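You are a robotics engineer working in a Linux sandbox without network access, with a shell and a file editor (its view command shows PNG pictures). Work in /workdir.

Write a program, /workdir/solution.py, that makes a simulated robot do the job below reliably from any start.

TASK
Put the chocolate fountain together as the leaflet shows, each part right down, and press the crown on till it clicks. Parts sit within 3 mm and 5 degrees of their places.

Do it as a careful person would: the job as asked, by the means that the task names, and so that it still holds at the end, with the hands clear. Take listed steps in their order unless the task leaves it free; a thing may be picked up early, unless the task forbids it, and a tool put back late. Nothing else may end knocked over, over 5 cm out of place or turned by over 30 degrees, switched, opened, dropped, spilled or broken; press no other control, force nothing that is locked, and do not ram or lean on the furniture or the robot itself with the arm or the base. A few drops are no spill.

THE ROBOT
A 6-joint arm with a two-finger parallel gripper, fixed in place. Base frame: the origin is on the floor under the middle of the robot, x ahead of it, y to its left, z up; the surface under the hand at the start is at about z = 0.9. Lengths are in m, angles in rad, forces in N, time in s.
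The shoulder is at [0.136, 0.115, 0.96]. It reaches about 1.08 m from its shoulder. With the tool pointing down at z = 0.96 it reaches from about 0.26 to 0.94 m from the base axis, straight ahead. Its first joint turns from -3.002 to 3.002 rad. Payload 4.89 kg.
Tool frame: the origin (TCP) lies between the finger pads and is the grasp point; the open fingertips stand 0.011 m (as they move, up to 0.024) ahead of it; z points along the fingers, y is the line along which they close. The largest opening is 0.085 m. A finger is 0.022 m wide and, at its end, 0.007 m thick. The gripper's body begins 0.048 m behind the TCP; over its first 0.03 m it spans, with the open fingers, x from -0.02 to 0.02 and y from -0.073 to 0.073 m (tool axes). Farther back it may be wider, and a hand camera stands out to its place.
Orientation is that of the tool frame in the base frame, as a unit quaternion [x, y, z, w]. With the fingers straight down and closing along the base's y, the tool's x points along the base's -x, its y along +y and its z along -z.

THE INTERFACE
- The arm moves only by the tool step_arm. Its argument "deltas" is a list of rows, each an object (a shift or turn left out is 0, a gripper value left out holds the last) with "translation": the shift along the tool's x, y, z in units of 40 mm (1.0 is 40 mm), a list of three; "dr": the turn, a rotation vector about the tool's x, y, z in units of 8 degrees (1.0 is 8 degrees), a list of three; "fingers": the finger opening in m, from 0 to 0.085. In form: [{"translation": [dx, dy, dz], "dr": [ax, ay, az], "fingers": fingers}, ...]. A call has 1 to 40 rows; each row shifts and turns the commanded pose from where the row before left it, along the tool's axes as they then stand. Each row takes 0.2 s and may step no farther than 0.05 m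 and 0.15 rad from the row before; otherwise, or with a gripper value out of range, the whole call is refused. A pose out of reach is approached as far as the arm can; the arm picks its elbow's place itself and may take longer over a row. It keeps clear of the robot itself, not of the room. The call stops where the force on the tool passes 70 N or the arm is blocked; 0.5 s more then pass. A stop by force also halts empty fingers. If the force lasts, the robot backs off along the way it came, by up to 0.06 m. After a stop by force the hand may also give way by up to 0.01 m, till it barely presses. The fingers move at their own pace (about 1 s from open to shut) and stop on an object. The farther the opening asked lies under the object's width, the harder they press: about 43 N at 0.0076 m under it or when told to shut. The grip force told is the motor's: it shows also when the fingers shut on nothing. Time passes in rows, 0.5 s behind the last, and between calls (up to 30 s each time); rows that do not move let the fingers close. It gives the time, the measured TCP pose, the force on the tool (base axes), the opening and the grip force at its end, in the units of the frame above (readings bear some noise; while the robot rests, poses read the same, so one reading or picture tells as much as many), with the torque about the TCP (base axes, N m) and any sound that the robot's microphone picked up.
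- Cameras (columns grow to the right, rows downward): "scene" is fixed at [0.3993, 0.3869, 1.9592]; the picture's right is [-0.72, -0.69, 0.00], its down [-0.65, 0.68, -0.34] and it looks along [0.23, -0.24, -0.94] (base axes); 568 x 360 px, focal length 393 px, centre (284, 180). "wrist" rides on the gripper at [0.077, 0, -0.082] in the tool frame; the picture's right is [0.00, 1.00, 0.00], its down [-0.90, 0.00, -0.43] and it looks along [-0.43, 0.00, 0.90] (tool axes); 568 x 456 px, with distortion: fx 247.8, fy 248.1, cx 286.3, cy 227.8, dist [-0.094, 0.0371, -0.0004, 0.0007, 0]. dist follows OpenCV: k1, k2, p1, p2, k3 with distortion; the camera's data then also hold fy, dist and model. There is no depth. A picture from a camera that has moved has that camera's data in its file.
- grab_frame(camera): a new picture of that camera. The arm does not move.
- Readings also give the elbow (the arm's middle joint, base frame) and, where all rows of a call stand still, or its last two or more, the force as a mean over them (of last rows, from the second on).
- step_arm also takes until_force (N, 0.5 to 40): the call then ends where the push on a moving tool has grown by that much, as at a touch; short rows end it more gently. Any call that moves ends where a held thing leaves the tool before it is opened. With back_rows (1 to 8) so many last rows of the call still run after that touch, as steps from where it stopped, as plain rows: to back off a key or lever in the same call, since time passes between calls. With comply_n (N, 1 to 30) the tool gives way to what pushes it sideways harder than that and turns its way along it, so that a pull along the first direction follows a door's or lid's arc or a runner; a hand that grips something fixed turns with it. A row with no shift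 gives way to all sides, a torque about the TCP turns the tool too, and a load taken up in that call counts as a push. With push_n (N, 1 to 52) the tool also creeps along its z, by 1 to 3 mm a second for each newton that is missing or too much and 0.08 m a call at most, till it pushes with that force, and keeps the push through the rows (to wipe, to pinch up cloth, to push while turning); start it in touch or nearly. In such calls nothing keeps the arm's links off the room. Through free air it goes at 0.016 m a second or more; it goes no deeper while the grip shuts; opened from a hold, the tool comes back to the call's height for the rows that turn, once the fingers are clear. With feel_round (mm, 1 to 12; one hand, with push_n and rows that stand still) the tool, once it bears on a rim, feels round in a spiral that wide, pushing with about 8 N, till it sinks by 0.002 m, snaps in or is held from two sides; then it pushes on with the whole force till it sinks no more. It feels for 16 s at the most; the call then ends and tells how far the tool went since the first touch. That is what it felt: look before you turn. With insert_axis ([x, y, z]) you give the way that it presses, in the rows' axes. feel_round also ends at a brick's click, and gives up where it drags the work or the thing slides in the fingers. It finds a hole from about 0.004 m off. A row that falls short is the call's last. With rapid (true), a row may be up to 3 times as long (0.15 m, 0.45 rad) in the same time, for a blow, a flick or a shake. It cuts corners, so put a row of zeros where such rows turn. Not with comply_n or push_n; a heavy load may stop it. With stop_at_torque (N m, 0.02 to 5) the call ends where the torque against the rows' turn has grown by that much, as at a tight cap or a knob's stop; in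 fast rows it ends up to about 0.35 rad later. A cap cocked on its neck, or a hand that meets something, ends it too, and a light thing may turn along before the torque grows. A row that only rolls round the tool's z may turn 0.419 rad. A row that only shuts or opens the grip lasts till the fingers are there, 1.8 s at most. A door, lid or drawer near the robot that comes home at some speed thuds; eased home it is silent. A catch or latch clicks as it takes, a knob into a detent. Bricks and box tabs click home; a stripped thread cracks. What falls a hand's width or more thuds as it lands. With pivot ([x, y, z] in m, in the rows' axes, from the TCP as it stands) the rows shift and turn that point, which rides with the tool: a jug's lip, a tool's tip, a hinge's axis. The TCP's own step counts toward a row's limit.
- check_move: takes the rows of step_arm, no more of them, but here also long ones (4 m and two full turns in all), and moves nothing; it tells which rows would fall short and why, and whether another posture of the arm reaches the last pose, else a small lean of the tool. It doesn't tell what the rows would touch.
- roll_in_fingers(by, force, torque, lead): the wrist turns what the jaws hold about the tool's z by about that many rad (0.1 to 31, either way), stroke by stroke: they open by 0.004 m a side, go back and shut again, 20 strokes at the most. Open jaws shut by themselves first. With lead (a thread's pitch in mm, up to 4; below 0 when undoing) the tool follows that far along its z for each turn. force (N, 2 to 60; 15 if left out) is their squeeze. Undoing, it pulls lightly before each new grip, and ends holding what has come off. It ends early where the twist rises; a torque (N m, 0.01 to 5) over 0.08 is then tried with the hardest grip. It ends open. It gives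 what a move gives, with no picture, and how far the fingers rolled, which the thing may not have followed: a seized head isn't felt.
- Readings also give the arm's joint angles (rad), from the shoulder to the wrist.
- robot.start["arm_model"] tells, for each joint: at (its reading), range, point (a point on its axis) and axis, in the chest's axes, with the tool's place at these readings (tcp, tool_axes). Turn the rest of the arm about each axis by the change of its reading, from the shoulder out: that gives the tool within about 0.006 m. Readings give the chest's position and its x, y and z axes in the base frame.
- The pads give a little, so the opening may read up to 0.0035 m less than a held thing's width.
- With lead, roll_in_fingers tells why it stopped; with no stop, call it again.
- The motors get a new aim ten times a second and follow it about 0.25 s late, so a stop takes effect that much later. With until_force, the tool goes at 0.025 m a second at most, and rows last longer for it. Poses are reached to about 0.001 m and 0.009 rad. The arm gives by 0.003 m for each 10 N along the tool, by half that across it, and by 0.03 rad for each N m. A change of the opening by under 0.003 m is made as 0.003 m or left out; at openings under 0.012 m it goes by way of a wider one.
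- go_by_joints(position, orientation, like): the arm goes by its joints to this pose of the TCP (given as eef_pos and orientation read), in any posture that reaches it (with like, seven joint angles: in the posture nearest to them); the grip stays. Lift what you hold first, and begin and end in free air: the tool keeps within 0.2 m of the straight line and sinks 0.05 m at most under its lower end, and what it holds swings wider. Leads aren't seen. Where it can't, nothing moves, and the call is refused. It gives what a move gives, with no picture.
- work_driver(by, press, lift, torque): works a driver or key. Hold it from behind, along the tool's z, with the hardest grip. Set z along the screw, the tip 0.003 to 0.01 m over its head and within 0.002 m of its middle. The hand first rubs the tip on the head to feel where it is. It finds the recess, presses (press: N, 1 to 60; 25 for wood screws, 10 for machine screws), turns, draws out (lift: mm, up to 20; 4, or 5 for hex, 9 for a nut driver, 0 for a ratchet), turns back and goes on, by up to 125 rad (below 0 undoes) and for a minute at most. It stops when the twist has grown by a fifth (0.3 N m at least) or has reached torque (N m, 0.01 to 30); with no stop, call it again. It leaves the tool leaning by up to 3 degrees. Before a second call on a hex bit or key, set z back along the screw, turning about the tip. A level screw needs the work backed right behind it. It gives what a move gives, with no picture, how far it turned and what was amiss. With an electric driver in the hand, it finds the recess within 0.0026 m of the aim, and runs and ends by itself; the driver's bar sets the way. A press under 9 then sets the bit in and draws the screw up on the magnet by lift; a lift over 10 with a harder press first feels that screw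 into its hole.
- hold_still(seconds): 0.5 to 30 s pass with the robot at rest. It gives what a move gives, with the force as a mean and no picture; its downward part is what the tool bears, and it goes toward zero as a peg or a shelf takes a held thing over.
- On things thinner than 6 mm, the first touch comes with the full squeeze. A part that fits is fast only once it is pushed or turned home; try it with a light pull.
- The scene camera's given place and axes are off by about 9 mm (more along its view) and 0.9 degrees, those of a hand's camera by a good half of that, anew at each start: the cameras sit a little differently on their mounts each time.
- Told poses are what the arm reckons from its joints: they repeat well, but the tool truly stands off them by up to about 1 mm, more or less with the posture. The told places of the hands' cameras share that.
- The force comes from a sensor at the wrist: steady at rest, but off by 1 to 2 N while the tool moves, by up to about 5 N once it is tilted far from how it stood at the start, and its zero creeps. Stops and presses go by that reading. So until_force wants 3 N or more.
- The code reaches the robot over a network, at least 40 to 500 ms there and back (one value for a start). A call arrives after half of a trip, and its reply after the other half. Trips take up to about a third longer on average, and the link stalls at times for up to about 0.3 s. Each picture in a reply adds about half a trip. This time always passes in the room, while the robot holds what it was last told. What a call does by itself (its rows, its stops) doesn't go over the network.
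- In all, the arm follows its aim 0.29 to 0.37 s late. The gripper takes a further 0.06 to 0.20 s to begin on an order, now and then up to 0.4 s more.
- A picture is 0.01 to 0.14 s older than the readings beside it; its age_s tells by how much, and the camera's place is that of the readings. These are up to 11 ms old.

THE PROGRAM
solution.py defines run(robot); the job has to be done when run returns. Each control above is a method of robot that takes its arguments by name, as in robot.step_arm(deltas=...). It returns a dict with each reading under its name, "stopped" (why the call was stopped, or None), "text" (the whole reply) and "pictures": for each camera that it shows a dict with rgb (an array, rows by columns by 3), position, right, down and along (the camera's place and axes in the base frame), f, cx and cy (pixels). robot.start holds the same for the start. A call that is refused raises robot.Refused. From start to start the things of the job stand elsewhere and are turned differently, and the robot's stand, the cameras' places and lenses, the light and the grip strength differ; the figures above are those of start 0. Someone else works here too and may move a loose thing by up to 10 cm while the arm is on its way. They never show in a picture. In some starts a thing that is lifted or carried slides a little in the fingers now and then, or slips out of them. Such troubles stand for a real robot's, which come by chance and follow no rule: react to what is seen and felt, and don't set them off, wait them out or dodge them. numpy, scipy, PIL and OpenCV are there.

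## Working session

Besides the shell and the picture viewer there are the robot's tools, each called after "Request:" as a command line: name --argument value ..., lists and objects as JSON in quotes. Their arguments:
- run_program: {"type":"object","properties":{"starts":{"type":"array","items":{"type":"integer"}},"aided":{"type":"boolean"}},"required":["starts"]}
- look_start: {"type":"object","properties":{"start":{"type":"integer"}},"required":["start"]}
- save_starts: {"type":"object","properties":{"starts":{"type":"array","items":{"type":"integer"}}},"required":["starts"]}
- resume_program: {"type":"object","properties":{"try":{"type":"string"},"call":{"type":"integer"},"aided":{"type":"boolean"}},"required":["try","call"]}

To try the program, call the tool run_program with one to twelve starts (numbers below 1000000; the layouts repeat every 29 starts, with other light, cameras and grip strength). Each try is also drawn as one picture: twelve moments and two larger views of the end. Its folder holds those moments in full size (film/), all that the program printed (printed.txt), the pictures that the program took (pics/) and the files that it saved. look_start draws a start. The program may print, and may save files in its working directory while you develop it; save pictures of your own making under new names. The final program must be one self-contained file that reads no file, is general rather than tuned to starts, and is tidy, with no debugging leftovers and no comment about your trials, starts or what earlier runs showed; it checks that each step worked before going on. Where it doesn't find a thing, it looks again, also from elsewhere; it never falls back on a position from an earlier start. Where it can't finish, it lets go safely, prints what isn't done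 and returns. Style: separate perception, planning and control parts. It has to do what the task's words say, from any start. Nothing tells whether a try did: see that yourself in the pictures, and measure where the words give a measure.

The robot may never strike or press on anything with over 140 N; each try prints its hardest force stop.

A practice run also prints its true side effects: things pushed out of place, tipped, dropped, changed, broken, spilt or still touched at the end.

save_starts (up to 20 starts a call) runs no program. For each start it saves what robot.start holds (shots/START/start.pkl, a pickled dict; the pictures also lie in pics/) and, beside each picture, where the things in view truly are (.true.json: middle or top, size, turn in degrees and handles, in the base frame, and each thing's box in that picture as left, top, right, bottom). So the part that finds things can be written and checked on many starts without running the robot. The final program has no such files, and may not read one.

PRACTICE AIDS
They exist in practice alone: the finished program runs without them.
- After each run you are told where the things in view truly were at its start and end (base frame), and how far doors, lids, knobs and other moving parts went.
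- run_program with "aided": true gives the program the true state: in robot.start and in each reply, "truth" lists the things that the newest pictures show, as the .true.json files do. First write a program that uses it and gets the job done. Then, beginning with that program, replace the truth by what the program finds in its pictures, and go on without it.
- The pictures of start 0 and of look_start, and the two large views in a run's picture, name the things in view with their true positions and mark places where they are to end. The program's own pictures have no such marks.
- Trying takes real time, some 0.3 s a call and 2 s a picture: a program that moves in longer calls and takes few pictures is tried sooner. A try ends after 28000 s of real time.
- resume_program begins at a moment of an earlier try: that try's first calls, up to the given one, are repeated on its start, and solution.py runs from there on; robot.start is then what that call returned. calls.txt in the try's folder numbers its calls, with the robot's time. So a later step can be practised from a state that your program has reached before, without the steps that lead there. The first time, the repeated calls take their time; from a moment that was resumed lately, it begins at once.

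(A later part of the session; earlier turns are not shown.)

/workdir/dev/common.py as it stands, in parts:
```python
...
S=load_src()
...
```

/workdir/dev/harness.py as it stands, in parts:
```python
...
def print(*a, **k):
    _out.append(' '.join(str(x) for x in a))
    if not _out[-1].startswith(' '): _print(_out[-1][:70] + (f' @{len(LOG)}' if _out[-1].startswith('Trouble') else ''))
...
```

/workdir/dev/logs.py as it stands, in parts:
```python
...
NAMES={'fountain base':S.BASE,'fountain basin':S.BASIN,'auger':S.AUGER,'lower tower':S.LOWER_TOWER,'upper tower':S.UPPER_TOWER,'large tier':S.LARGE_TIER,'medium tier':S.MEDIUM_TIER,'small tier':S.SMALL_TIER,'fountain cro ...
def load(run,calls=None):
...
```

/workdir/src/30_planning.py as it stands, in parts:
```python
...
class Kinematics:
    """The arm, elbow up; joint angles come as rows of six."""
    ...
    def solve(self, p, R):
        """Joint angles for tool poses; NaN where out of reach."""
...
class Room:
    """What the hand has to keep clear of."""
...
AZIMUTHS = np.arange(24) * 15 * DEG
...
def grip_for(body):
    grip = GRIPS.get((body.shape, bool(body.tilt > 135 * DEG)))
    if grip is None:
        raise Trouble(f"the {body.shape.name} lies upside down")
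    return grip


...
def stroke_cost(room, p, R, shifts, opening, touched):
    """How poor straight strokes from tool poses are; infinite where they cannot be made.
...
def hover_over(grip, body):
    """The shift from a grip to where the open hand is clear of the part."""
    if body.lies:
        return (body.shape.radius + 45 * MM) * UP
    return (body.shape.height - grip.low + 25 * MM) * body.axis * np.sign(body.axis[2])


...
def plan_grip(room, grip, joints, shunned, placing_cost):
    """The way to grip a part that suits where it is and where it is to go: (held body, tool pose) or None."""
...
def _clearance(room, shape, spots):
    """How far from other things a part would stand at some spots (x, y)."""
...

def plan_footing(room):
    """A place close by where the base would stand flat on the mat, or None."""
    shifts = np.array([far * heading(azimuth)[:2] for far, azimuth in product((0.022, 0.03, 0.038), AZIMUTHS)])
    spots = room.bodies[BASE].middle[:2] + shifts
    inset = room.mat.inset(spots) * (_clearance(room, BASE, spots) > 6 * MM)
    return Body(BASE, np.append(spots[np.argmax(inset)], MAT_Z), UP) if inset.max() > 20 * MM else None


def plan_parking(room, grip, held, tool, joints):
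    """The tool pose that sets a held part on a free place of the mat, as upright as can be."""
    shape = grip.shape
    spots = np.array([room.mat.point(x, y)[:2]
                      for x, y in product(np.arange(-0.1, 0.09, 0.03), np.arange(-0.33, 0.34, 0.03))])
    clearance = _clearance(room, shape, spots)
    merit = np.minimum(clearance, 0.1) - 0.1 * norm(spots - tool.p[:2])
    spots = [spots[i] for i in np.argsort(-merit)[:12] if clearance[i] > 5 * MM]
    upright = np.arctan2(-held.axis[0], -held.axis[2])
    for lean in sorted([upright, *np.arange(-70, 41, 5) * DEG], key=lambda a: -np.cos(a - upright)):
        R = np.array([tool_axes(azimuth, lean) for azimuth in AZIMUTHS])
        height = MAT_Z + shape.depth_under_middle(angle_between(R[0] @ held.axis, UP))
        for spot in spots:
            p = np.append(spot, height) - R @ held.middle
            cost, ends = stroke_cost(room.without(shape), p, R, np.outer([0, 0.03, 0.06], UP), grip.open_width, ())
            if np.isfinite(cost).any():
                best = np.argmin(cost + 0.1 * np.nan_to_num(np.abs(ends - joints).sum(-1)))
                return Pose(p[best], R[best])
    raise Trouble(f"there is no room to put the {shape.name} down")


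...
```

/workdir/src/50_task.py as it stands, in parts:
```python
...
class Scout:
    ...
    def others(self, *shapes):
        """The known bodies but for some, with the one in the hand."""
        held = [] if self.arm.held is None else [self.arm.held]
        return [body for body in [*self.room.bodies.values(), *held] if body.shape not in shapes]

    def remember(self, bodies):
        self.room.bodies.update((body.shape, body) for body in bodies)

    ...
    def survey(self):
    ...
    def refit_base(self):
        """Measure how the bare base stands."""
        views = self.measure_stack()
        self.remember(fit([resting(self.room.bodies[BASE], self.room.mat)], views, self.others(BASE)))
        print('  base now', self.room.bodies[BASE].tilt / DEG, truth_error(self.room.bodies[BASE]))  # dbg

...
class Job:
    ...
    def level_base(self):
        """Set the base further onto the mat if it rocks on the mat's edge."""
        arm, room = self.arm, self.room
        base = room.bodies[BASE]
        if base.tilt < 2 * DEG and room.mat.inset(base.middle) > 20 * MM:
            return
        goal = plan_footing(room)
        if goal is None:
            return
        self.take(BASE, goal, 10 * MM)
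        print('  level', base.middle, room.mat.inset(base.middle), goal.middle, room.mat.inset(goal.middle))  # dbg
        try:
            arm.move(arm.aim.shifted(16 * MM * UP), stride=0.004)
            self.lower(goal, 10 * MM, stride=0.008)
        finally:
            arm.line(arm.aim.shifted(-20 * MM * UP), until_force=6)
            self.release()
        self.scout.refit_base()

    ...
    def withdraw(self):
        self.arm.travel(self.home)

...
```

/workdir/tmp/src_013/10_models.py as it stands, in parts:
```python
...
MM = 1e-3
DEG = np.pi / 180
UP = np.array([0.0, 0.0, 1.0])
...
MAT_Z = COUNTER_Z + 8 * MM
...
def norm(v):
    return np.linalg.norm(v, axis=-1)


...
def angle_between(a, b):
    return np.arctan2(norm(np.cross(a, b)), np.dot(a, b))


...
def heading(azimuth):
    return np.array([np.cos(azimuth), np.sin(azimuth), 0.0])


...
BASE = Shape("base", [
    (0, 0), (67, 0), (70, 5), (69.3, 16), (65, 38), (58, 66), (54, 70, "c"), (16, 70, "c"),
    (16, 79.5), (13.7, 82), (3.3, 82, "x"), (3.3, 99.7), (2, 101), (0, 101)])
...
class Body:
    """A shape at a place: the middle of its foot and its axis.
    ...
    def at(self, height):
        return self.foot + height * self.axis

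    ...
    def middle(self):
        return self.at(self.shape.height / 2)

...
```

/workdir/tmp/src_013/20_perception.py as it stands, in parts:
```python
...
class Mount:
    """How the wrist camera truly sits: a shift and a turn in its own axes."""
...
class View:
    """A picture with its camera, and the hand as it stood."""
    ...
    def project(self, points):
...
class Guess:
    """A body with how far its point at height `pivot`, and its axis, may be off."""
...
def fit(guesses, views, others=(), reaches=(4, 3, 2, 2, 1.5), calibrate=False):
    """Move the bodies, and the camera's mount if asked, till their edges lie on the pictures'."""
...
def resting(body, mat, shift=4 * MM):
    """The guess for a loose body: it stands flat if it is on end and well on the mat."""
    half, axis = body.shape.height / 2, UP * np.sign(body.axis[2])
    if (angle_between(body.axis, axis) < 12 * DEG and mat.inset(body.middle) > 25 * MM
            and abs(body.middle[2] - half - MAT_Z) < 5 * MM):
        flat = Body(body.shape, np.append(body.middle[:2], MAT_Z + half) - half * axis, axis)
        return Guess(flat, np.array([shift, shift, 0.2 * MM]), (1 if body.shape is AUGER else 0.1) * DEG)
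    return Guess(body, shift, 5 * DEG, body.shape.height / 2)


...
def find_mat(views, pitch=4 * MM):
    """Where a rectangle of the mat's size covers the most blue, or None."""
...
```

View /workdir/runs/014_start10/film.png

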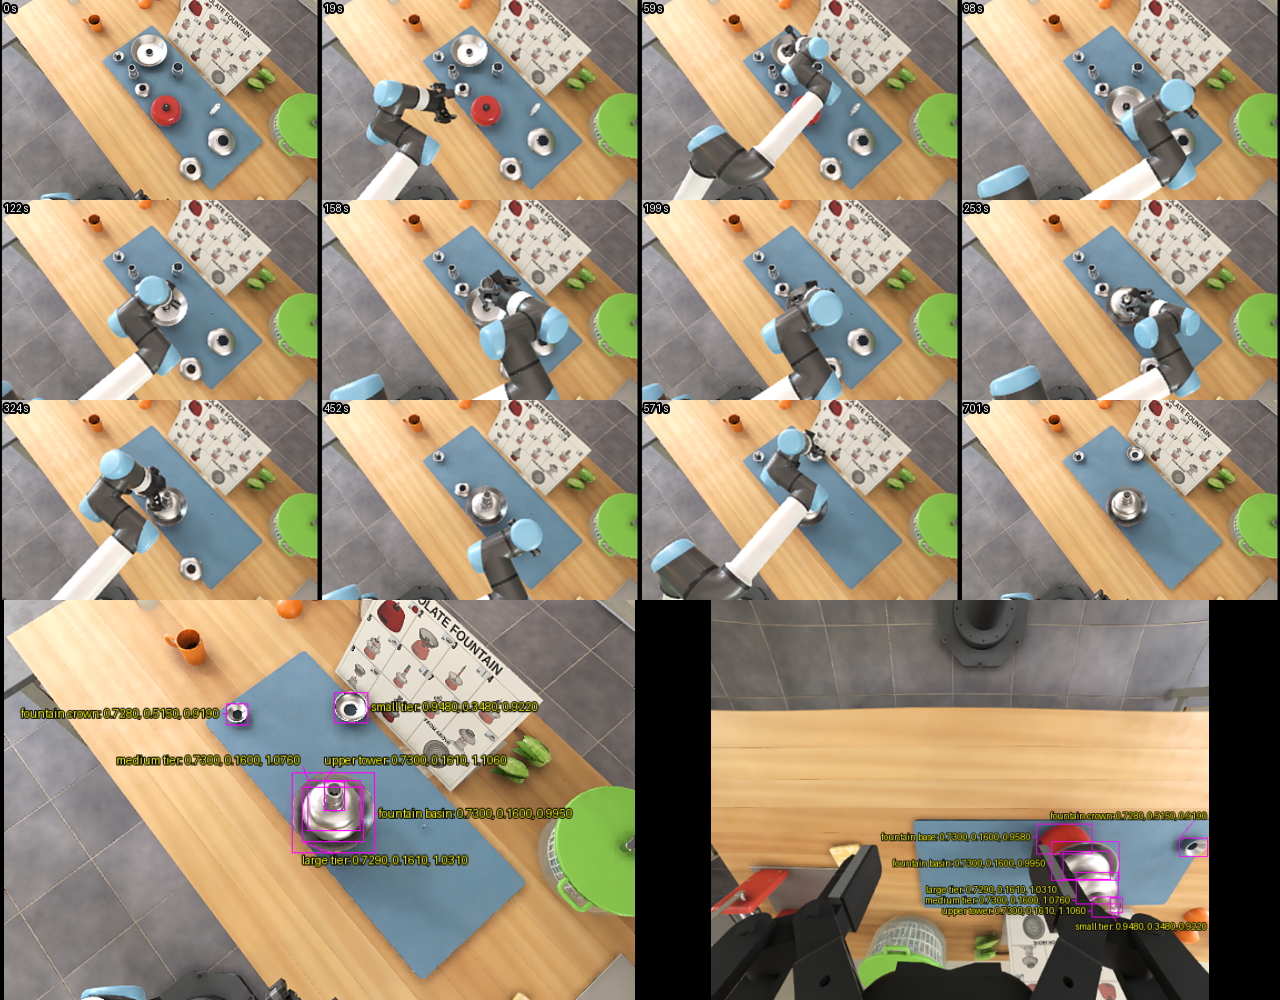

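```bash
cd /workdir && cat dev/logs.py dev/common.py; ls runs/014_start10/pics | grep png | sed -n '78,96p' | tr '\n' ' '; python3 - <<'EOF'
import cv2,glob,numpy as np
fs=[f for f in sorted(glob.glob('runs/014_start10/pics/*wrist.png')) if 275<int(f.split('/')[-1][:3])<287]
print(fs)
ims=[cv2.imread(f) for f in fs[-2:]]
cv2.imwrite('tmp/a.png',np.hstack(ims))
EOF
```

```text
from common import *
from scipy.spatial.transform import Rotation
NAMES={'fountain base':S.BASE,'fountain basin':S.BASIN,'auger':S.AUGER,'lower tower':S.LOWER_TOWER,'upper tower':S.UPPER_TOWER,'large tier':S.LARGE_TIER,'medium tier':S.MEDIUM_TIER,'small tier':S.SMALL_TIER,'fountain crown':S.CROWN}
def load(run,calls=None):
    start,log=pickle.load(open(f'/workdir/runs/{run}/log.pkl','rb'))
    mount=S.Mount();views=[];scene=[];last=start
    for i,(n,kw,o) in enumerate(log):
        if n=='grab_frame':
            pic=o['pictures'][kw['camera']]
            if 'rgb' not in pic: pic['rgb']=cv2.imread(f"/workdir/runs/{run}/pics/{i+1:03d}_{kw['camera']}.png")[:,:,::-1]
            if calls is not None and i+1 not in calls: continue
            if kw['camera']=='wrist':
                v=S.View(o['pictures']['wrist'],mount,S.Pose(np.array(last['eef_pos']),Rotation.from_quat(last['orientation']).as_matrix()),last['opening']);v.call=i+1;v.truth=o.get('truth');views.append(v)
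            else: scene.append(S.View(o['pictures']['scene'],S.Mount()))
        elif 'eef_pos' in o: last=o
    return start,log,views,scene
import sys,glob,pickle,json,types,os
import numpy as np,cv2
np.set_printoptions(precision=2,suppress=True,linewidth=160)
def load_src():
    m=types.ModuleType('S');sys.modules['S']=m
    src=''.join(open(f).read() for f in sorted(glob.glob('/workdir/src/*.py')))
    open('/workdir/tmp/_S.py','w').write(src)
    exec(compile(src,'/workdir/tmp/_S.py','exec'),m.__dict__);return m
S=load_src()
def overlay(view,bodies,scale=2,crop=None,mask=True):
    im=np.uint8(np.clip(view.image,0,255))[:,:,::-1].copy()
    if mask:
        e=cv2.morphologyEx(np.uint8(view.free),cv2.MORPH_GRADIENT,np.ones((2,2),np.uint8))>0; im[e]=(255,0,255)
    im=cv2.resize(im,None,fx=scale,fy=scale,interpolation=cv2.INTER_CUBIC)
    for b in bodies:
        e=S.outline(view,b,bodies)
        if not len(e.uv): continue
        off,w=S.find_edges(view,e,2)
        for p,o,k in zip(e.uv,off,w):
            cv2.circle(im,tuple(np.int32(((p+.5)*scale-.5)*16).tolist()),14,(0,255,0) if k>0 and abs(o)<.7 else (0,0,255),-1,cv2.LINE_AA,4)
    if crop: im=im[int(crop[1]*scale):int(crop[3]*scale),int(crop[0]*scale):int(crop[2]*scale)]
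    return im[::-1,::-1].copy()
def tile(ims,out,cols=3):
    ims=list(ims)
    while len(ims)%cols: ims.append(ims[0]*0)
    cv2.imwrite(out,np.vstack([np.hstack(ims[i:i+cols]) for i in range(0,len(ims),cols)]))
280_wrist.png 289_wrist.png 291_wrist.png 293_wrist.png 297_wrist.png 302_wrist.png 304_wrist.png 307_wrist.png 312_wrist.png 315_wrist.png 317_wrist.png 319_wrist.png 321_wrist.png 323_wrist.png 325_wrist.png 328_wrist.png 333_wrist.png 335_wrist.png 337_wrist.png ['runs/014_start10/pics/277_wrist.png', 'runs/014_start10/pics/280_wrist.png']
```

View /workdir/tmp/a.png

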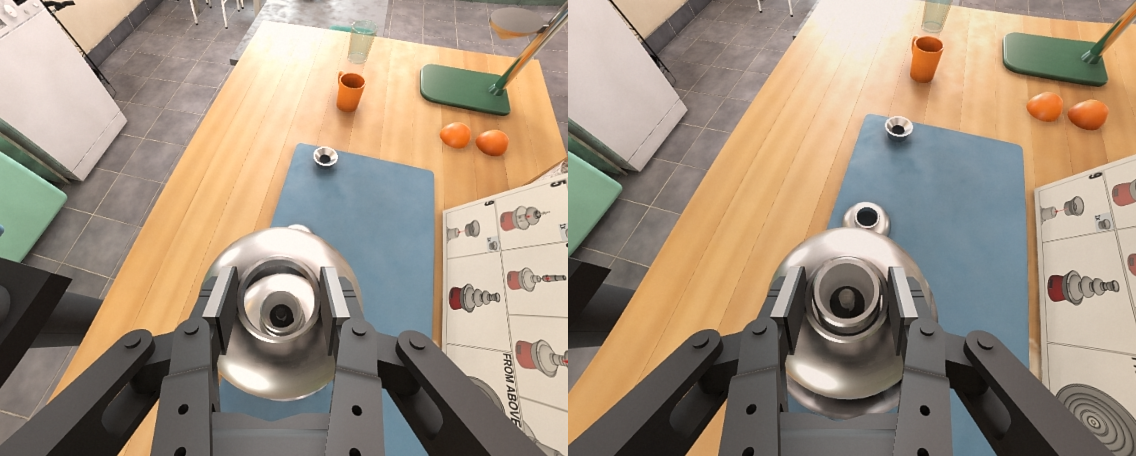

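```bash
cd /workdir && ls runs/014_start10/pics | grep png | sed 's/_wrist.png//' | tr '\n' ' '; echo; grep grab runs/014_start10/calls.txt | cut -d' ' -f1 | tr '\n' ' '; cat runs/014_start10/pics/280_wrist.json | head -c 600
```

```text
000_scene.png 000 001_scene.png 003 006 008 011 014 017 019 022 025 030 036 040 043 054 056 060 065 071 073 077 087 089 092 097 102 105 109 113 117 127 129 131 135 140 143 146 151 153 156 160 169 171 173 177 182 184 188 196 199 201 203 206 212 219 221 223 225 228 231 234 236 239 245 251 254 256 258 260 262 264 267 270 275 277 280 289 291 293 297 302 304 307 312 315 317 319 321 323 325 328 333 335 337 342 344 347 352 354 356 361 363 366 371 373 375 380 382 385 390 392 395 
1 3 5 7 9 11 13 15 17 19 23 28 31 34 42 44 47 51 56 58 61 69 71 73 77 82 84 87 91 94 102 104 106 109 114 116 119 123 125 128 131 139 141 143 146 151 153 156 164 166 168 170 173 178 184 186 188 190 193 195 198 200 203 208 214 216 218 220 222 224 226 228 231 236 238 241 249 251 253 256 261 263 266 271 273 275 277 279 281 283 285 290 292 294 299 301 303 308 310 312 317 319 321 326 328 330 335 337 339 344 346 349 {"position": [0.7348, 0.14, 1.2627], "right": [0.9676, 0.2523, 0.0051], "down": [0.2322, -0.8824, -0.4093], "along": [-0.0987, 0.3973, -0.9124], "f": 247.8, "cx": 286.3, "cy": 227.8, "fy": 248.1, "dist": [-0.094, 0.0371, -0.0004, 0.0007, 0], "model": "radial", "age_s": 0.039}
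```

```bash
cd /workdir && python3 - <<'EOF'
p='dev/logs.py'
s=open(p).read()
s=s.replace("    for i,(n,kw,o) in enumerate(log):","    files=iter([f for f in sorted(glob.glob(f'/workdir/runs/{run}/pics/*.png')) if not os.path.basename(f).startswith('000')])\n    for i,(n,kw,o) in enumerate(log):")
s=s.replace("""cv2.imread(f"/workdir/runs/{run}/pics/{i+1:03d}_{kw['camera']}.png")""","cv2.imread(next(files))")
open(p,'w').write(s)
EOF
cd dev && python3 - <<'EOF'
from logs import *
start,log,views,scene=load('014_start10',[283,285,294])
ims=[]
for v in views:
    uv=v.project(np.array([0.948,0.348,0.922]))
    x,y=np.int32(uv)
    im=cv2.imread([f for f in sorted(glob.glob('/workdir/runs/014_start10/pics/*.png'))][0])
    raw=[o for n,kw,o in log][v.call-1]['pictures']['wrist']['rgb'][:,:,::-1]
    ims.append(cv2.resize(raw[y-60:y+60,x-60:x+60],None,fx=4,fy=4,interpolation=cv2.INTER_CUBIC))
cv2.imwrite('/workdir/tmp/a.png',np.hstack(ims))
EOF
```

```text
Traceback (most recent call last):
  File "<stdin>", line 9, in <module>
cv2.error: OpenCV(4.12.0) /io/opencv/modules/imgproc/src/resize.cpp:4208: error: (-215:Assertion failed) !ssize.empty() in function 'resize'
```

View /workdir/tmp/a.png

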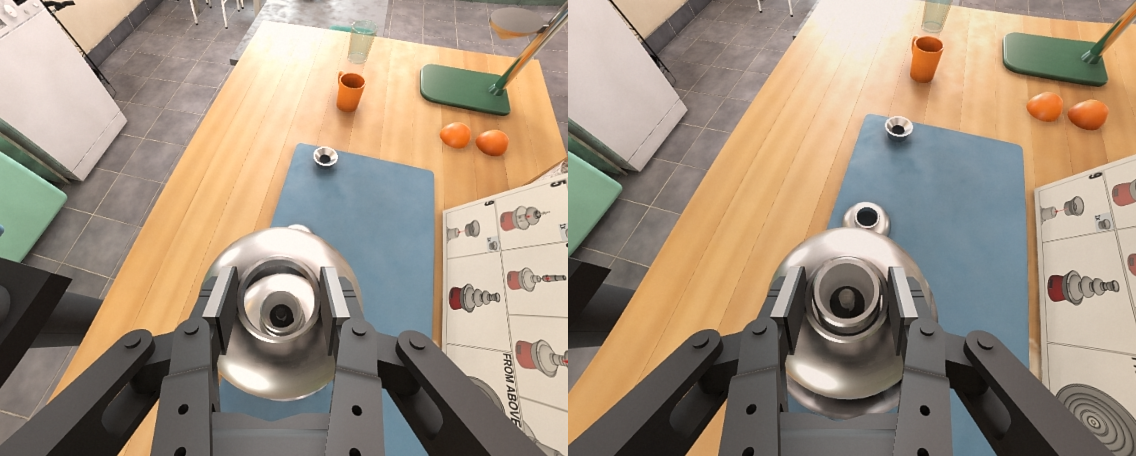

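```bash
cd /workdir/dev && python3 - <<'EOF'
from logs import *
start,log,views,scene=load('014_start10',[277,279,285,294])
ims=[]
for v in views:
    uv=v.project(np.array([0.948,0.348,0.922]))
    x,y=np.int32(uv); print(v.call,x,y)
    raw=log[v.call-1][2]['pictures']['wrist']['rgb'][:,:,::-1]
    raw=cv2.copyMakeBorder(np.ascontiguousarray(raw),600,600,600,600,cv2.BORDER_CONSTANT)
    x=np.clip(x,-500,1000);y=np.clip(y,-500,900)
    ims.append(cv2.resize(raw[y+550:y+650,x+550:x+650],None,fx=3.5,fy=3.5,interpolation=cv2.INTER_CUBIC))
cv2.imwrite('/workdir/tmp/b.png',np.hstack(ims))
EOF
```

```text
277 365 250
279 256 240
285 288 155
294 288 155
```

View /workdir/tmp/b.png

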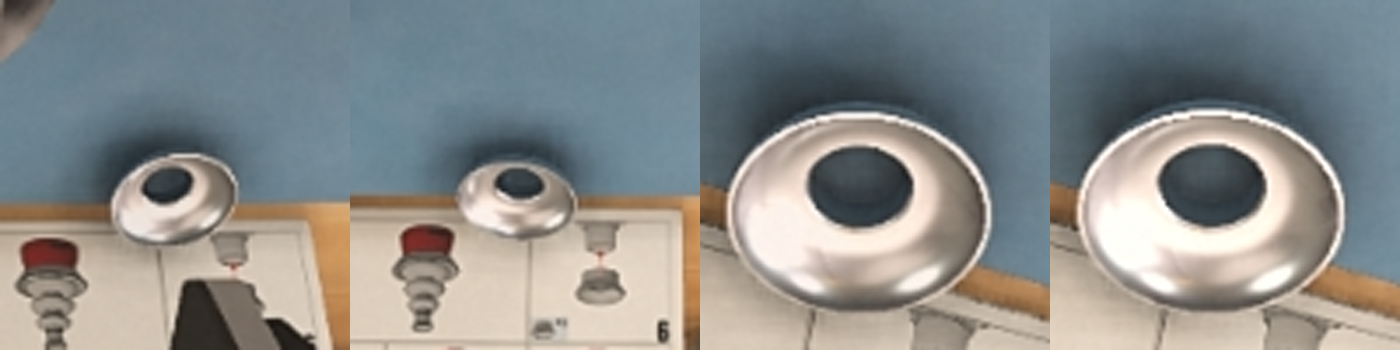

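```bash
cd /workdir && python3 - <<'EOF'
p='src/30_planning.py'
s=open(p).read()
old=s[s.index('def plan_footing'):s.index('def plan_parking')]
new='''def plan_footing(room):
    """The nearest place where the base would stand with all its feet on the mat, or None."""
    shifts = np.array([far * heading(azimuth)[:2] for far, azimuth in product(np.arange(20, 101, 4) * MM, AZIMUTHS)])
    spots = room.bodies[BASE].middle[:2] + shifts
    inset = room.mat.inset(spots) * (_clearance(room, BASE, spots) > 8 * MM)
    best = np.argmax(np.minimum(inset, 62 * MM) - 0.1 * norm(shifts))
    return Body(BASE, np.append(spots[best], MAT_Z), UP) if inset[best] > 20 * MM else None


'''
s=s.replace(old,new)
open(p,'w').write(s)
p='src/20_perception.py'
s=open(p).read()
s=s.replace('''    half, axis = body.shape.height / 2, UP * np.sign(body.axis[2])
    if (angle_between(body.axis, axis) < 12 * DEG and''','''    half, axis = body.shape.height / 2, UP * np.sign(body.axis[2])
    level = 2 * DEG if body.shape is BASE else 12 * DEG     # the base may have a foot off the mat
    if (angle_between(body.axis, axis) < level and''')
open(p,'w').write(s)
p='src/50_task.py'
s=open(p).read()
s=s.replace('''        self.remember(fit([resting(self.room.bodies[BASE], self.room.mat)], views, self.others(BASE)))
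''','''        base, = fit([Guess(self.room.bodies[BASE], pivot=BASE.height / 2)], views, self.others(BASE))
        self.remember(fit([resting(base, self.room.mat)], views, self.others(BASE)))
''')
open(p,'w').write(s)
EOF
cat > dev/x_level.py <<'EOF'
def _real_run(robot):
    job = Job(robot); job.scout.survey(); job.level_base(); job.withdraw()
EOF
./build.sh dev/x_level.py
cat > dev/t12.py <<'EOF'
from logs import *
import time
def true_room(s):
    st=pickle.load(open(f'/workdir/shots/{s}/start.pkl','rb'))
    t=json.load(open(sorted(glob.glob(f'/workdir/shots/{s}/pics/*scene.true.json'))[0]))
    t=t if isinstance(t,list) else t.get('things',t)
    room=S.Room(S.Kinematics(st)); room.unsure=False
    room.mat=S.find_mat([S.View(st['pictures']['scene'],S.Mount())])
    for o in t:
        if o['name'] in NAMES and o['tilt']<45:
            sh=NAMES[o['name']]; room.bodies[sh]=S.Body(sh,np.array(o['centre'])-S.UP*sh.height/2,S.UP)
    return st,room
if __name__=='__main__':
  for s in range(29):
    st,room=true_room(s)
    j=room.kinematics.solve(np.array(st['eef_pos']),Rotation.from_quat(st['orientation']).as_matrix())
    out=[]
    for step in S.LEAFLET:
        goal=S.Body(step.shape,room.bodies[step.onto].at(step.seat),S.UP)
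        if step.shape in room.bodies:
            g=S.grip_for(room.bodies[step.shape])
            plan=S.plan_grip(room,g,j,[],lambda h,j:0)
            if plan is None: out.append('  NONE   ')
            else:
                held,pose=plan
                c,_=S.stroke_cost(room,pose.p[None],pose.R[None],np.linspace(0,1,4)[:,None]*S.hover_over(g,room.bodies[step.shape]),g.open_width,(g.shape,))
                out.append(f'{c[0]:4.1f}/{np.arctan2(-held.axis[0], -held.axis[2])/S.DEG:4.0f}')
        else: out.append('    -    ')
        room.bodies[step.shape]=goal
    print(f'{s:2d}',' '.join(out))
EOF
cd dev && time python3 t12.py
```

```text
 0  0.4/ -40  0.4/  15  0.0/ -50  0.0/ -45  0.2/ -40  0.0/ -50  0.0/ -45  0.0/ -35
 1  0.4/ -40  0.4/  15  0.0/ -50  0.0/ -50  0.1/ -35  0.0/ -50  0.0/ -45  0.0/ -35
 2  0.4/ -40  0.4/  15  0.0/ -50  0.0/ -45  0.0/ -40  0.0/ -50  0.0/ -45  0.0/ -35
 3  0.3/ -35  0.4/  15  0.0/ -50  0.0/ -50  0.0/ -40  0.0/ -50  0.0/ -45  0.0/ -35
 4  0.4/ -40  0.4/  15  0.0/ -50  0.0/ -50  0.0/ -40  0.0/ -50  0.0/ -45  2.1/ -50
 5  0.4/ -40  0.4/  15  0.0/ -50  0.0/ -50  0.0/ -40  0.0/ -50  0.0/ -45  0.0/ -35
 6  0.4/ -40  0.4/  15  0.0/ -50  0.0/ -50  0.0/ -40  0.0/ -45  0.0/ -45  0.0/ -35
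 7  0.3/ -35  0.4/  15  0.1/ -45  0.1/ -45  0.0/ -40  0.0/ -50  0.0/ -45  0.0/ -35
 8  0.4/ -40  0.4/  15     -      0.0/ -50  0.0/ -40  0.0/ -50  0.0/ -45  0.0/ -35
 9  0.4/ -40  0.4/  15  2.1/ -50  0.0/ -50     -      0.0/ -50  0.0/ -45  0.0/ -35
10  0.4/ -40  0.4/  15  0.3/ -55  0.0/ -50  0.0/ -40  0.0/ -50  0.0/ -45  0.0/ -35
11  0.4/ -40  0.4/  15  0.0/ -50  0.0/ -45  0.0/ -40  0.0/ -50  0.0/ -45  0.0/ -35
12  0.4/ -40  0.4/  15  0.0/ -50  0.0/ -50  0.0/ -40  0.0/ -50  0.0/ -45  0.0/ -35
13  0.4/ -40  0.4/  15  0.0/ -50  0.0/ -50  0.0/ -40  0.0/ -50  0.2/ -45  0.0/ -35
14  0.4/ -40  0.4/  15  0.0/ -50  0.0/ -45  0.0/ -40  0.0/ -50  0.0/ -45  0.0/ -35
15  0.4/ -40  0.4/  15  0.0/ -50  0.0/ -45  0.0/ -40  0.0/ -50  0.0/ -45  0.0/ -35
16  0.4/ -40  0.4/  15  0.0/ -50  0.0/ -45  0.0/ -40  0.0/ -50  0.0/ -40  1.0/ -45
17  0.4/ -40  0.4/  15  0.0/ -50  0.0/ -50  0.0/ -35  0.0/ -45   NONE     0.0/ -35
18  0.0/ -40  0.4/  15  0.0/ -50  0.0/ -50  0.0/ -40  0.0/ -50  0.0/ -45  0.0/ -35
19  0.4/ -40  0.4/  15  0.0/ -50  0.0/ -50  0.0/ -40  0.0/ -50  0.0/ -45  0.0/ -35
20  0.4/ -40  0.4/  15  0.0/ -50  0.0/ -45  0.0/ -40  0.0/ -50  0.0/ -45  0.0/ -35
21  0.4/ -40  0.4/  15  0.0/ -50  0.0/ -50     -      0.0/ -50  0.0/ -45  0.3/ -35
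22  0.3/ -35  0.4/  15  0.0/ -50  0.0/ -45  0.0/ -40  0.0/ -50  0.0/ -45  0.0/ -35
23  0.4/ -35  0.4/  15     -      0.1/ -50  0.3/ -15  0.0/ -50  0.0/ -45  0.0/ -35
24  0.4/ -40  0.4/  15  0.0/ -50  0.0/ -50  0.0/ -40  0.0/ -50  0.2/ -45  0.0/ -35
25  0.4/ -40  0.4/  15  0.0/ -50  0.0/ -50     -      0.0/ -50  0.0/ -40  0.0/ -35
26  0.4/ -40  0.4/  15  0.0/ -50  0.1/ -45  0.0/ -40  0.0/ -50  0.0/ -45  0.0/ -35
27  0.4/ -40  0.4/  15  0.0/ -50  0.0/ -50  0.0/ -40  0.0/ -50  0.0/ -45  0.0/ -35
28  0.4/ -40  0.4/  15  0.0/ -50  0.0/ -50  0.4/ -45  0.0/ -50  0.0/ -45  0.0/ -35
real	0m19.114s
user	0m19.112s
sys	0m0.142s
```

Request:
run_program --starts '[18]' --aided true

```text
start 18: the program crashed; ended at 69 s after 27 calls; force stops 0; side effects: none; picture: runs/015_start18/film.png
truly, at the start (base frame, m): fountain base middle [0.596, 0.231, 0.955], turned 90.0 degrees; fountain basin middle [0.797, 0.603, 0.925], turned 91.0 degrees; auger middle [0.835, 0.07, 0.984], turned -90.0 degrees; lower tower middle [0.651, 0.061, 0.953], turned 85.0 degrees; upper tower middle [0.84, 0.252, 0.957], turned 4.0 degrees; large tier middle [0.835, -0.065, 0.925], turned -90.0 degrees; medium tier middle [0.626, -0.035, 0.924], turned 87.0 degrees; small tier middle [0.773, 0.443, 0.922], turned -27.0 degrees; fountain crown middle [0.634, 0.461, 0.919], turned 133.0 degrees; pasta dough piece middle [0.72, -0.36, 0.908], turned 100.0 degrees
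truly, at the end (base frame, m): fountain base middle [0.538, 0.268, 0.952], turned 90.0 degrees; fountain basin middle [0.797, 0.603, 0.925], turned 90.0 degrees; auger middle [0.835, 0.07, 0.984], turned -90.0 degrees; lower tower middle [0.651, 0.061, 0.953], turned 85.0 degrees; upper tower middle [0.84, 0.252, 0.957], turned 4.0 degrees; large tier middle [0.835, -0.065, 0.925], turned -90.0 degrees; medium tier middle [0.626, -0.035, 0.924], turned 87.0 degrees; small tier middle [0.773, 0.443, 0.922], turned -28.0 degrees; fountain crown middle [0.634, 0.461, 0.919], turned 133.0 degrees; blue draining board middle [0.765, 0.22, 0.912], turned -90.0 degrees
Traceback (most recent call last):
  File "solution.py", line 1853, in run
    _real_run(_Spy(robot))
    ~~~~~~~~~^^^^^^^^^^^^^
  File "solution.py", line 1859, in _real_run
    job = Job(robot); job.scout.survey(); job.level_base(); job.withdraw()
                                          ~~~~~~~~~~~~~~^^
  File "solution.py", line 1597, in level_base
    self.take(BASE, goal, 10 * MM)
    ~~~~~~~~~^^^^^^^^^^^^^^^^^^^^^
  File "solution.py", line 1512, in take
    raise Trouble(f"the {shape.name} has been moved")
<run_path>.Trouble: the base has been moved
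```

```bash
cd /workdir && python3 - <<'EOF'
p='src/30_planning.py'
s=open(p).read()
s=s.replace("np.arange(20, 101, 4) * MM, AZIMUTHS","np.arange(20, 141, 4) * MM, AZIMUTHS")
open(p,'w').write(s)
p='src/50_task.py'
s=open(p).read()
s=s.replace('''        if base.tilt < 2 * DEG and room.mat.inset(base.middle) > 20 * MM:
            return
        goal = plan_footing(room)
        if goal is None:''','''        goal = plan_footing(room) if base.tilt > 2 * DEG else None
        if goal is None:''')
open(p,'w').write(s)
EOF
./build.sh
```

```text
(no output)
```

Request:
run_program --starts '[18,47]' --aided true

```text
start 18: the program ran to its end; ended at 591 s after 269 calls; force stops 0; side effects: none; picture: runs/016_start18/film.png
truly, at the start (base frame, m): fountain base middle [0.596, 0.231, 0.955], turned 90.0 degrees; fountain basin middle [0.797, 0.603, 0.925], turned 91.0 degrees; auger middle [0.835, 0.07, 0.984], turned -90.0 degrees; lower tower middle [0.651, 0.061, 0.953], turned 85.0 degrees; upper tower middle [0.84, 0.252, 0.957], turned 4.0 degrees; large tier middle [0.835, -0.065, 0.925], turned -90.0 degrees; medium tier middle [0.626, -0.035, 0.924], turned 87.0 degrees; small tier middle [0.773, 0.443, 0.922], turned -27.0 degrees; fountain crown middle [0.634, 0.461, 0.919], turned 133.0 degrees; pasta dough piece middle [0.72, -0.36, 0.908], turned 100.0 degrees
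truly, at the end (base frame, m): fountain base middle [0.664, 0.231, 0.958], turned 90.0 degrees; fountain basin middle [0.664, 0.231, 0.995], turned 61.0 degrees; lower tower middle [0.664, 0.23, 1.026], turned 86.0 degrees; upper tower middle [0.664, 0.229, 1.106], turned 2.0 degrees; large tier middle [0.664, 0.231, 1.031], turned -60.0 degrees; medium tier middle [0.664, 0.229, 1.076], turned 61.0 degrees; small tier middle [0.664, 0.229, 1.117], turned -28.0 degrees; fountain crown middle [0.664, 0.229, 1.156], turned 118.0 degrees; pasta dough piece middle [0.72, -0.36, 0.908], turned 100.0 degrees
truly, parts that move: salad spinner lid turns from 0 (shut) to 100 (open) degrees: -0 at the start, -0 to -0 on the way, -0 at the end; salad spinner crank turns from 0 (shut) to 360 (open) degrees: 0 at the start, 0 to 0 on the way, 0 at the end; spinner basket turns from 0 (shut) to 360 (open) degrees: 0 at the start, 0 to 0 on the way, 0 at the end
The fountain is put together and its crown has clicked.

start 47: the program ran to its end; ended at 730 s after 347 calls; force stops 0; side effects: none; picture: runs/016_start47/film.png
truly, at the start (base frame, m): fountain base middle [0.596, 0.231, 0.955], turned 90.0 degrees; fountain basin middle [0.797, 0.603, 0.925], turned 91.0 degrees; auger middle [0.835, 0.07, 0.984], turned -90.0 degrees; lower tower middle [0.651, 0.061, 0.953], turned 85.0 degrees; upper tower middle [0.84, 0.252, 0.957], turned 4.0 degrees; large tier middle [0.835, -0.065, 0.925], turned -90.0 degrees; medium tier middle [0.626, -0.035, 0.924], turned 87.0 degrees; small tier middle [0.773, 0.443, 0.922], turned -27.0 degrees; fountain crown middle [0.634, 0.461, 0.919], turned 133.0 degrees
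truly, at the end (base frame, m): fountain base middle [0.667, 0.23, 0.958], turned 90.0 degrees; fountain basin middle [0.668, 0.231, 0.995], turned 75.0 degrees; upper tower middle [0.668, 0.23, 1.106], turned 3.0 degrees; large tier middle [0.668, 0.229, 1.031], turned -60.0 degrees; medium tier middle [0.668, 0.23, 1.076], turned 89.0 degrees; small tier middle [0.667, 0.23, 1.117], turned -28.0 degrees; fountain crown middle [0.668, 0.23, 1.156], turned 118.0 degrees
truly, parts that move: salad spinner lid turns from 0 (shut) to 100 (open) degrees: -0 at the start, -0 to -0 on the way, -0 at the end; salad spinner crank turns from 0 (shut) to 360 (open) degrees: 0 at the start, 0 to 0 on the way, 0 at the end; spinner basket turns from 0 (shut) to 360 (open) degrees: 0 at the start, 0 to 0 on the way, 0 at the end
[call 100 heard: thud]
Trouble: stopped in row 5: the held thing left the tool; the commanded @100
Trouble: stopped in row 5: the held thing left the tool; the commanded @129
[call 237 heard: thud]
Trouble: stopped in row 7: the held thing left the tool; the commanded @237
The fountain is put together and its crown has clicked.
```

```bash
cd /workdir && diff -r tmp/src_013 src | head -150; ls runs | tail -4
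```

```text
diff -r tmp/src_013/20_perception.py src/20_perception.py
266c266,267
<     if (angle_between(body.axis, axis) < 12 * DEG and mat.inset(body.middle) > 25 * MM
---
>     level = 2 * DEG if body.shape is BASE else 12 * DEG     # the base may have a foot off the mat
>     if (angle_between(body.axis, axis) < level and mat.inset(body.middle) > 25 * MM
diff -r tmp/src_013/30_planning.py src/30_planning.py
308c308
<     return np.min(gaps, axis=0) - shape.radius
---
>     return np.min(gaps, axis=0, initial=1.0) - shape.radius
312,313c312,313
<     """A place close by where the base would stand flat on the mat, or None."""
<     shifts = np.array([far * heading(azimuth)[:2] for far, azimuth in product((0.022, 0.03, 0.038), AZIMUTHS)])
---
>     """The nearest place where the base would stand with all its feet on the mat, or None."""
>     shifts = np.array([far * heading(azimuth)[:2] for far, azimuth in product(np.arange(20, 141, 4) * MM, AZIMUTHS)])
315,316c315,317
<     inset = room.mat.inset(spots) * (_clearance(room, BASE, spots) > 6 * MM)
<     return Body(BASE, np.append(spots[np.argmax(inset)], MAT_Z), UP) if inset.max() > 20 * MM else None
---
>     inset = room.mat.inset(spots) * (_clearance(room, BASE, spots) > 8 * MM)
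>     best = np.argmax(np.minimum(inset, 62 * MM) - 0.1 * norm(shifts))
>     return Body(BASE, np.append(spots[best], MAT_Z), UP) if inset[best] > 20 * MM else None
diff -r tmp/src_013/50_task.py src/50_task.py
170c170,171
<         self.remember(fit([resting(self.room.bodies[BASE], self.room.mat)], views, self.others(BASE)))
---
>         base, = fit([Guess(self.room.bodies[BASE], pivot=BASE.height / 2)], views, self.others(BASE))
>         self.remember(fit([resting(base, self.room.mat)], views, self.others(BASE)))
173c174
<     def check_seated(self, step, views):
---
>     def check_seated(self, step, views, needed=PLAUSIBLE):
183c184
<         if score < PLAUSIBLE:
---
>         if score < needed:
312,314c313
<         if base.tilt < 2 * DEG and room.mat.inset(base.middle) > 20 * MM:
<             return
<         goal = plan_footing(room)
---
>         goal = plan_footing(room) if base.tilt > 2 * DEG else None
454a454
>         scout, bodies = self.scout, self.room.bodies
456,459c456,463
<         step, views = self.step, self.scout.measure_stack()
<         if step.shape not in self.room.bodies:
<             self.scout.check_seated(step, views)
<         self.scout.search()
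---
>         if BASE not in bodies:
>             scout.locate_base()
>         step, views = self.step, scout.measure_stack()
>         if step.shape not in bodies:
>             scout.check_seated(step, views, SURE)
>         scout.search()
>         if step.shape not in bodies:
>             scout.check_seated(step, scout.measure_stack())
482a487,498
>     def let_go(self):
>         """Free the hand; what cannot be put aside is set down right where it is."""
>         try:
>             self.free_hand()
>         finally:
>             if self.arm.held is not None:
>                 self.arm.line(self.arm.aim.shifted((COUNTER_Z - self.arm.aim.p[2]) * UP), until_force=4)
>                 self.release()
> 
>     def withdraw(self):
>         self.arm.travel(self.home)
> 
493,498c509,519
<     try:
<         job.assemble()
<     except (Trouble, robot.Refused) as trouble:
<         print(f"Giving up: {trouble}.")
<         job.free_hand()
<     job.arm.travel(job.home)
---
> 
>     def attempt(stage):
>         try:
>             stage()
>         except (Trouble, robot.Refused) as trouble:
>             print(f"Giving up: {trouble}.")
> 
>     attempt(job.assemble)
>     if not job.clicked:
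>         attempt(job.let_go)
>     attempt(job.withdraw)
014_start28
015_start18
016_start18
016_start47
```

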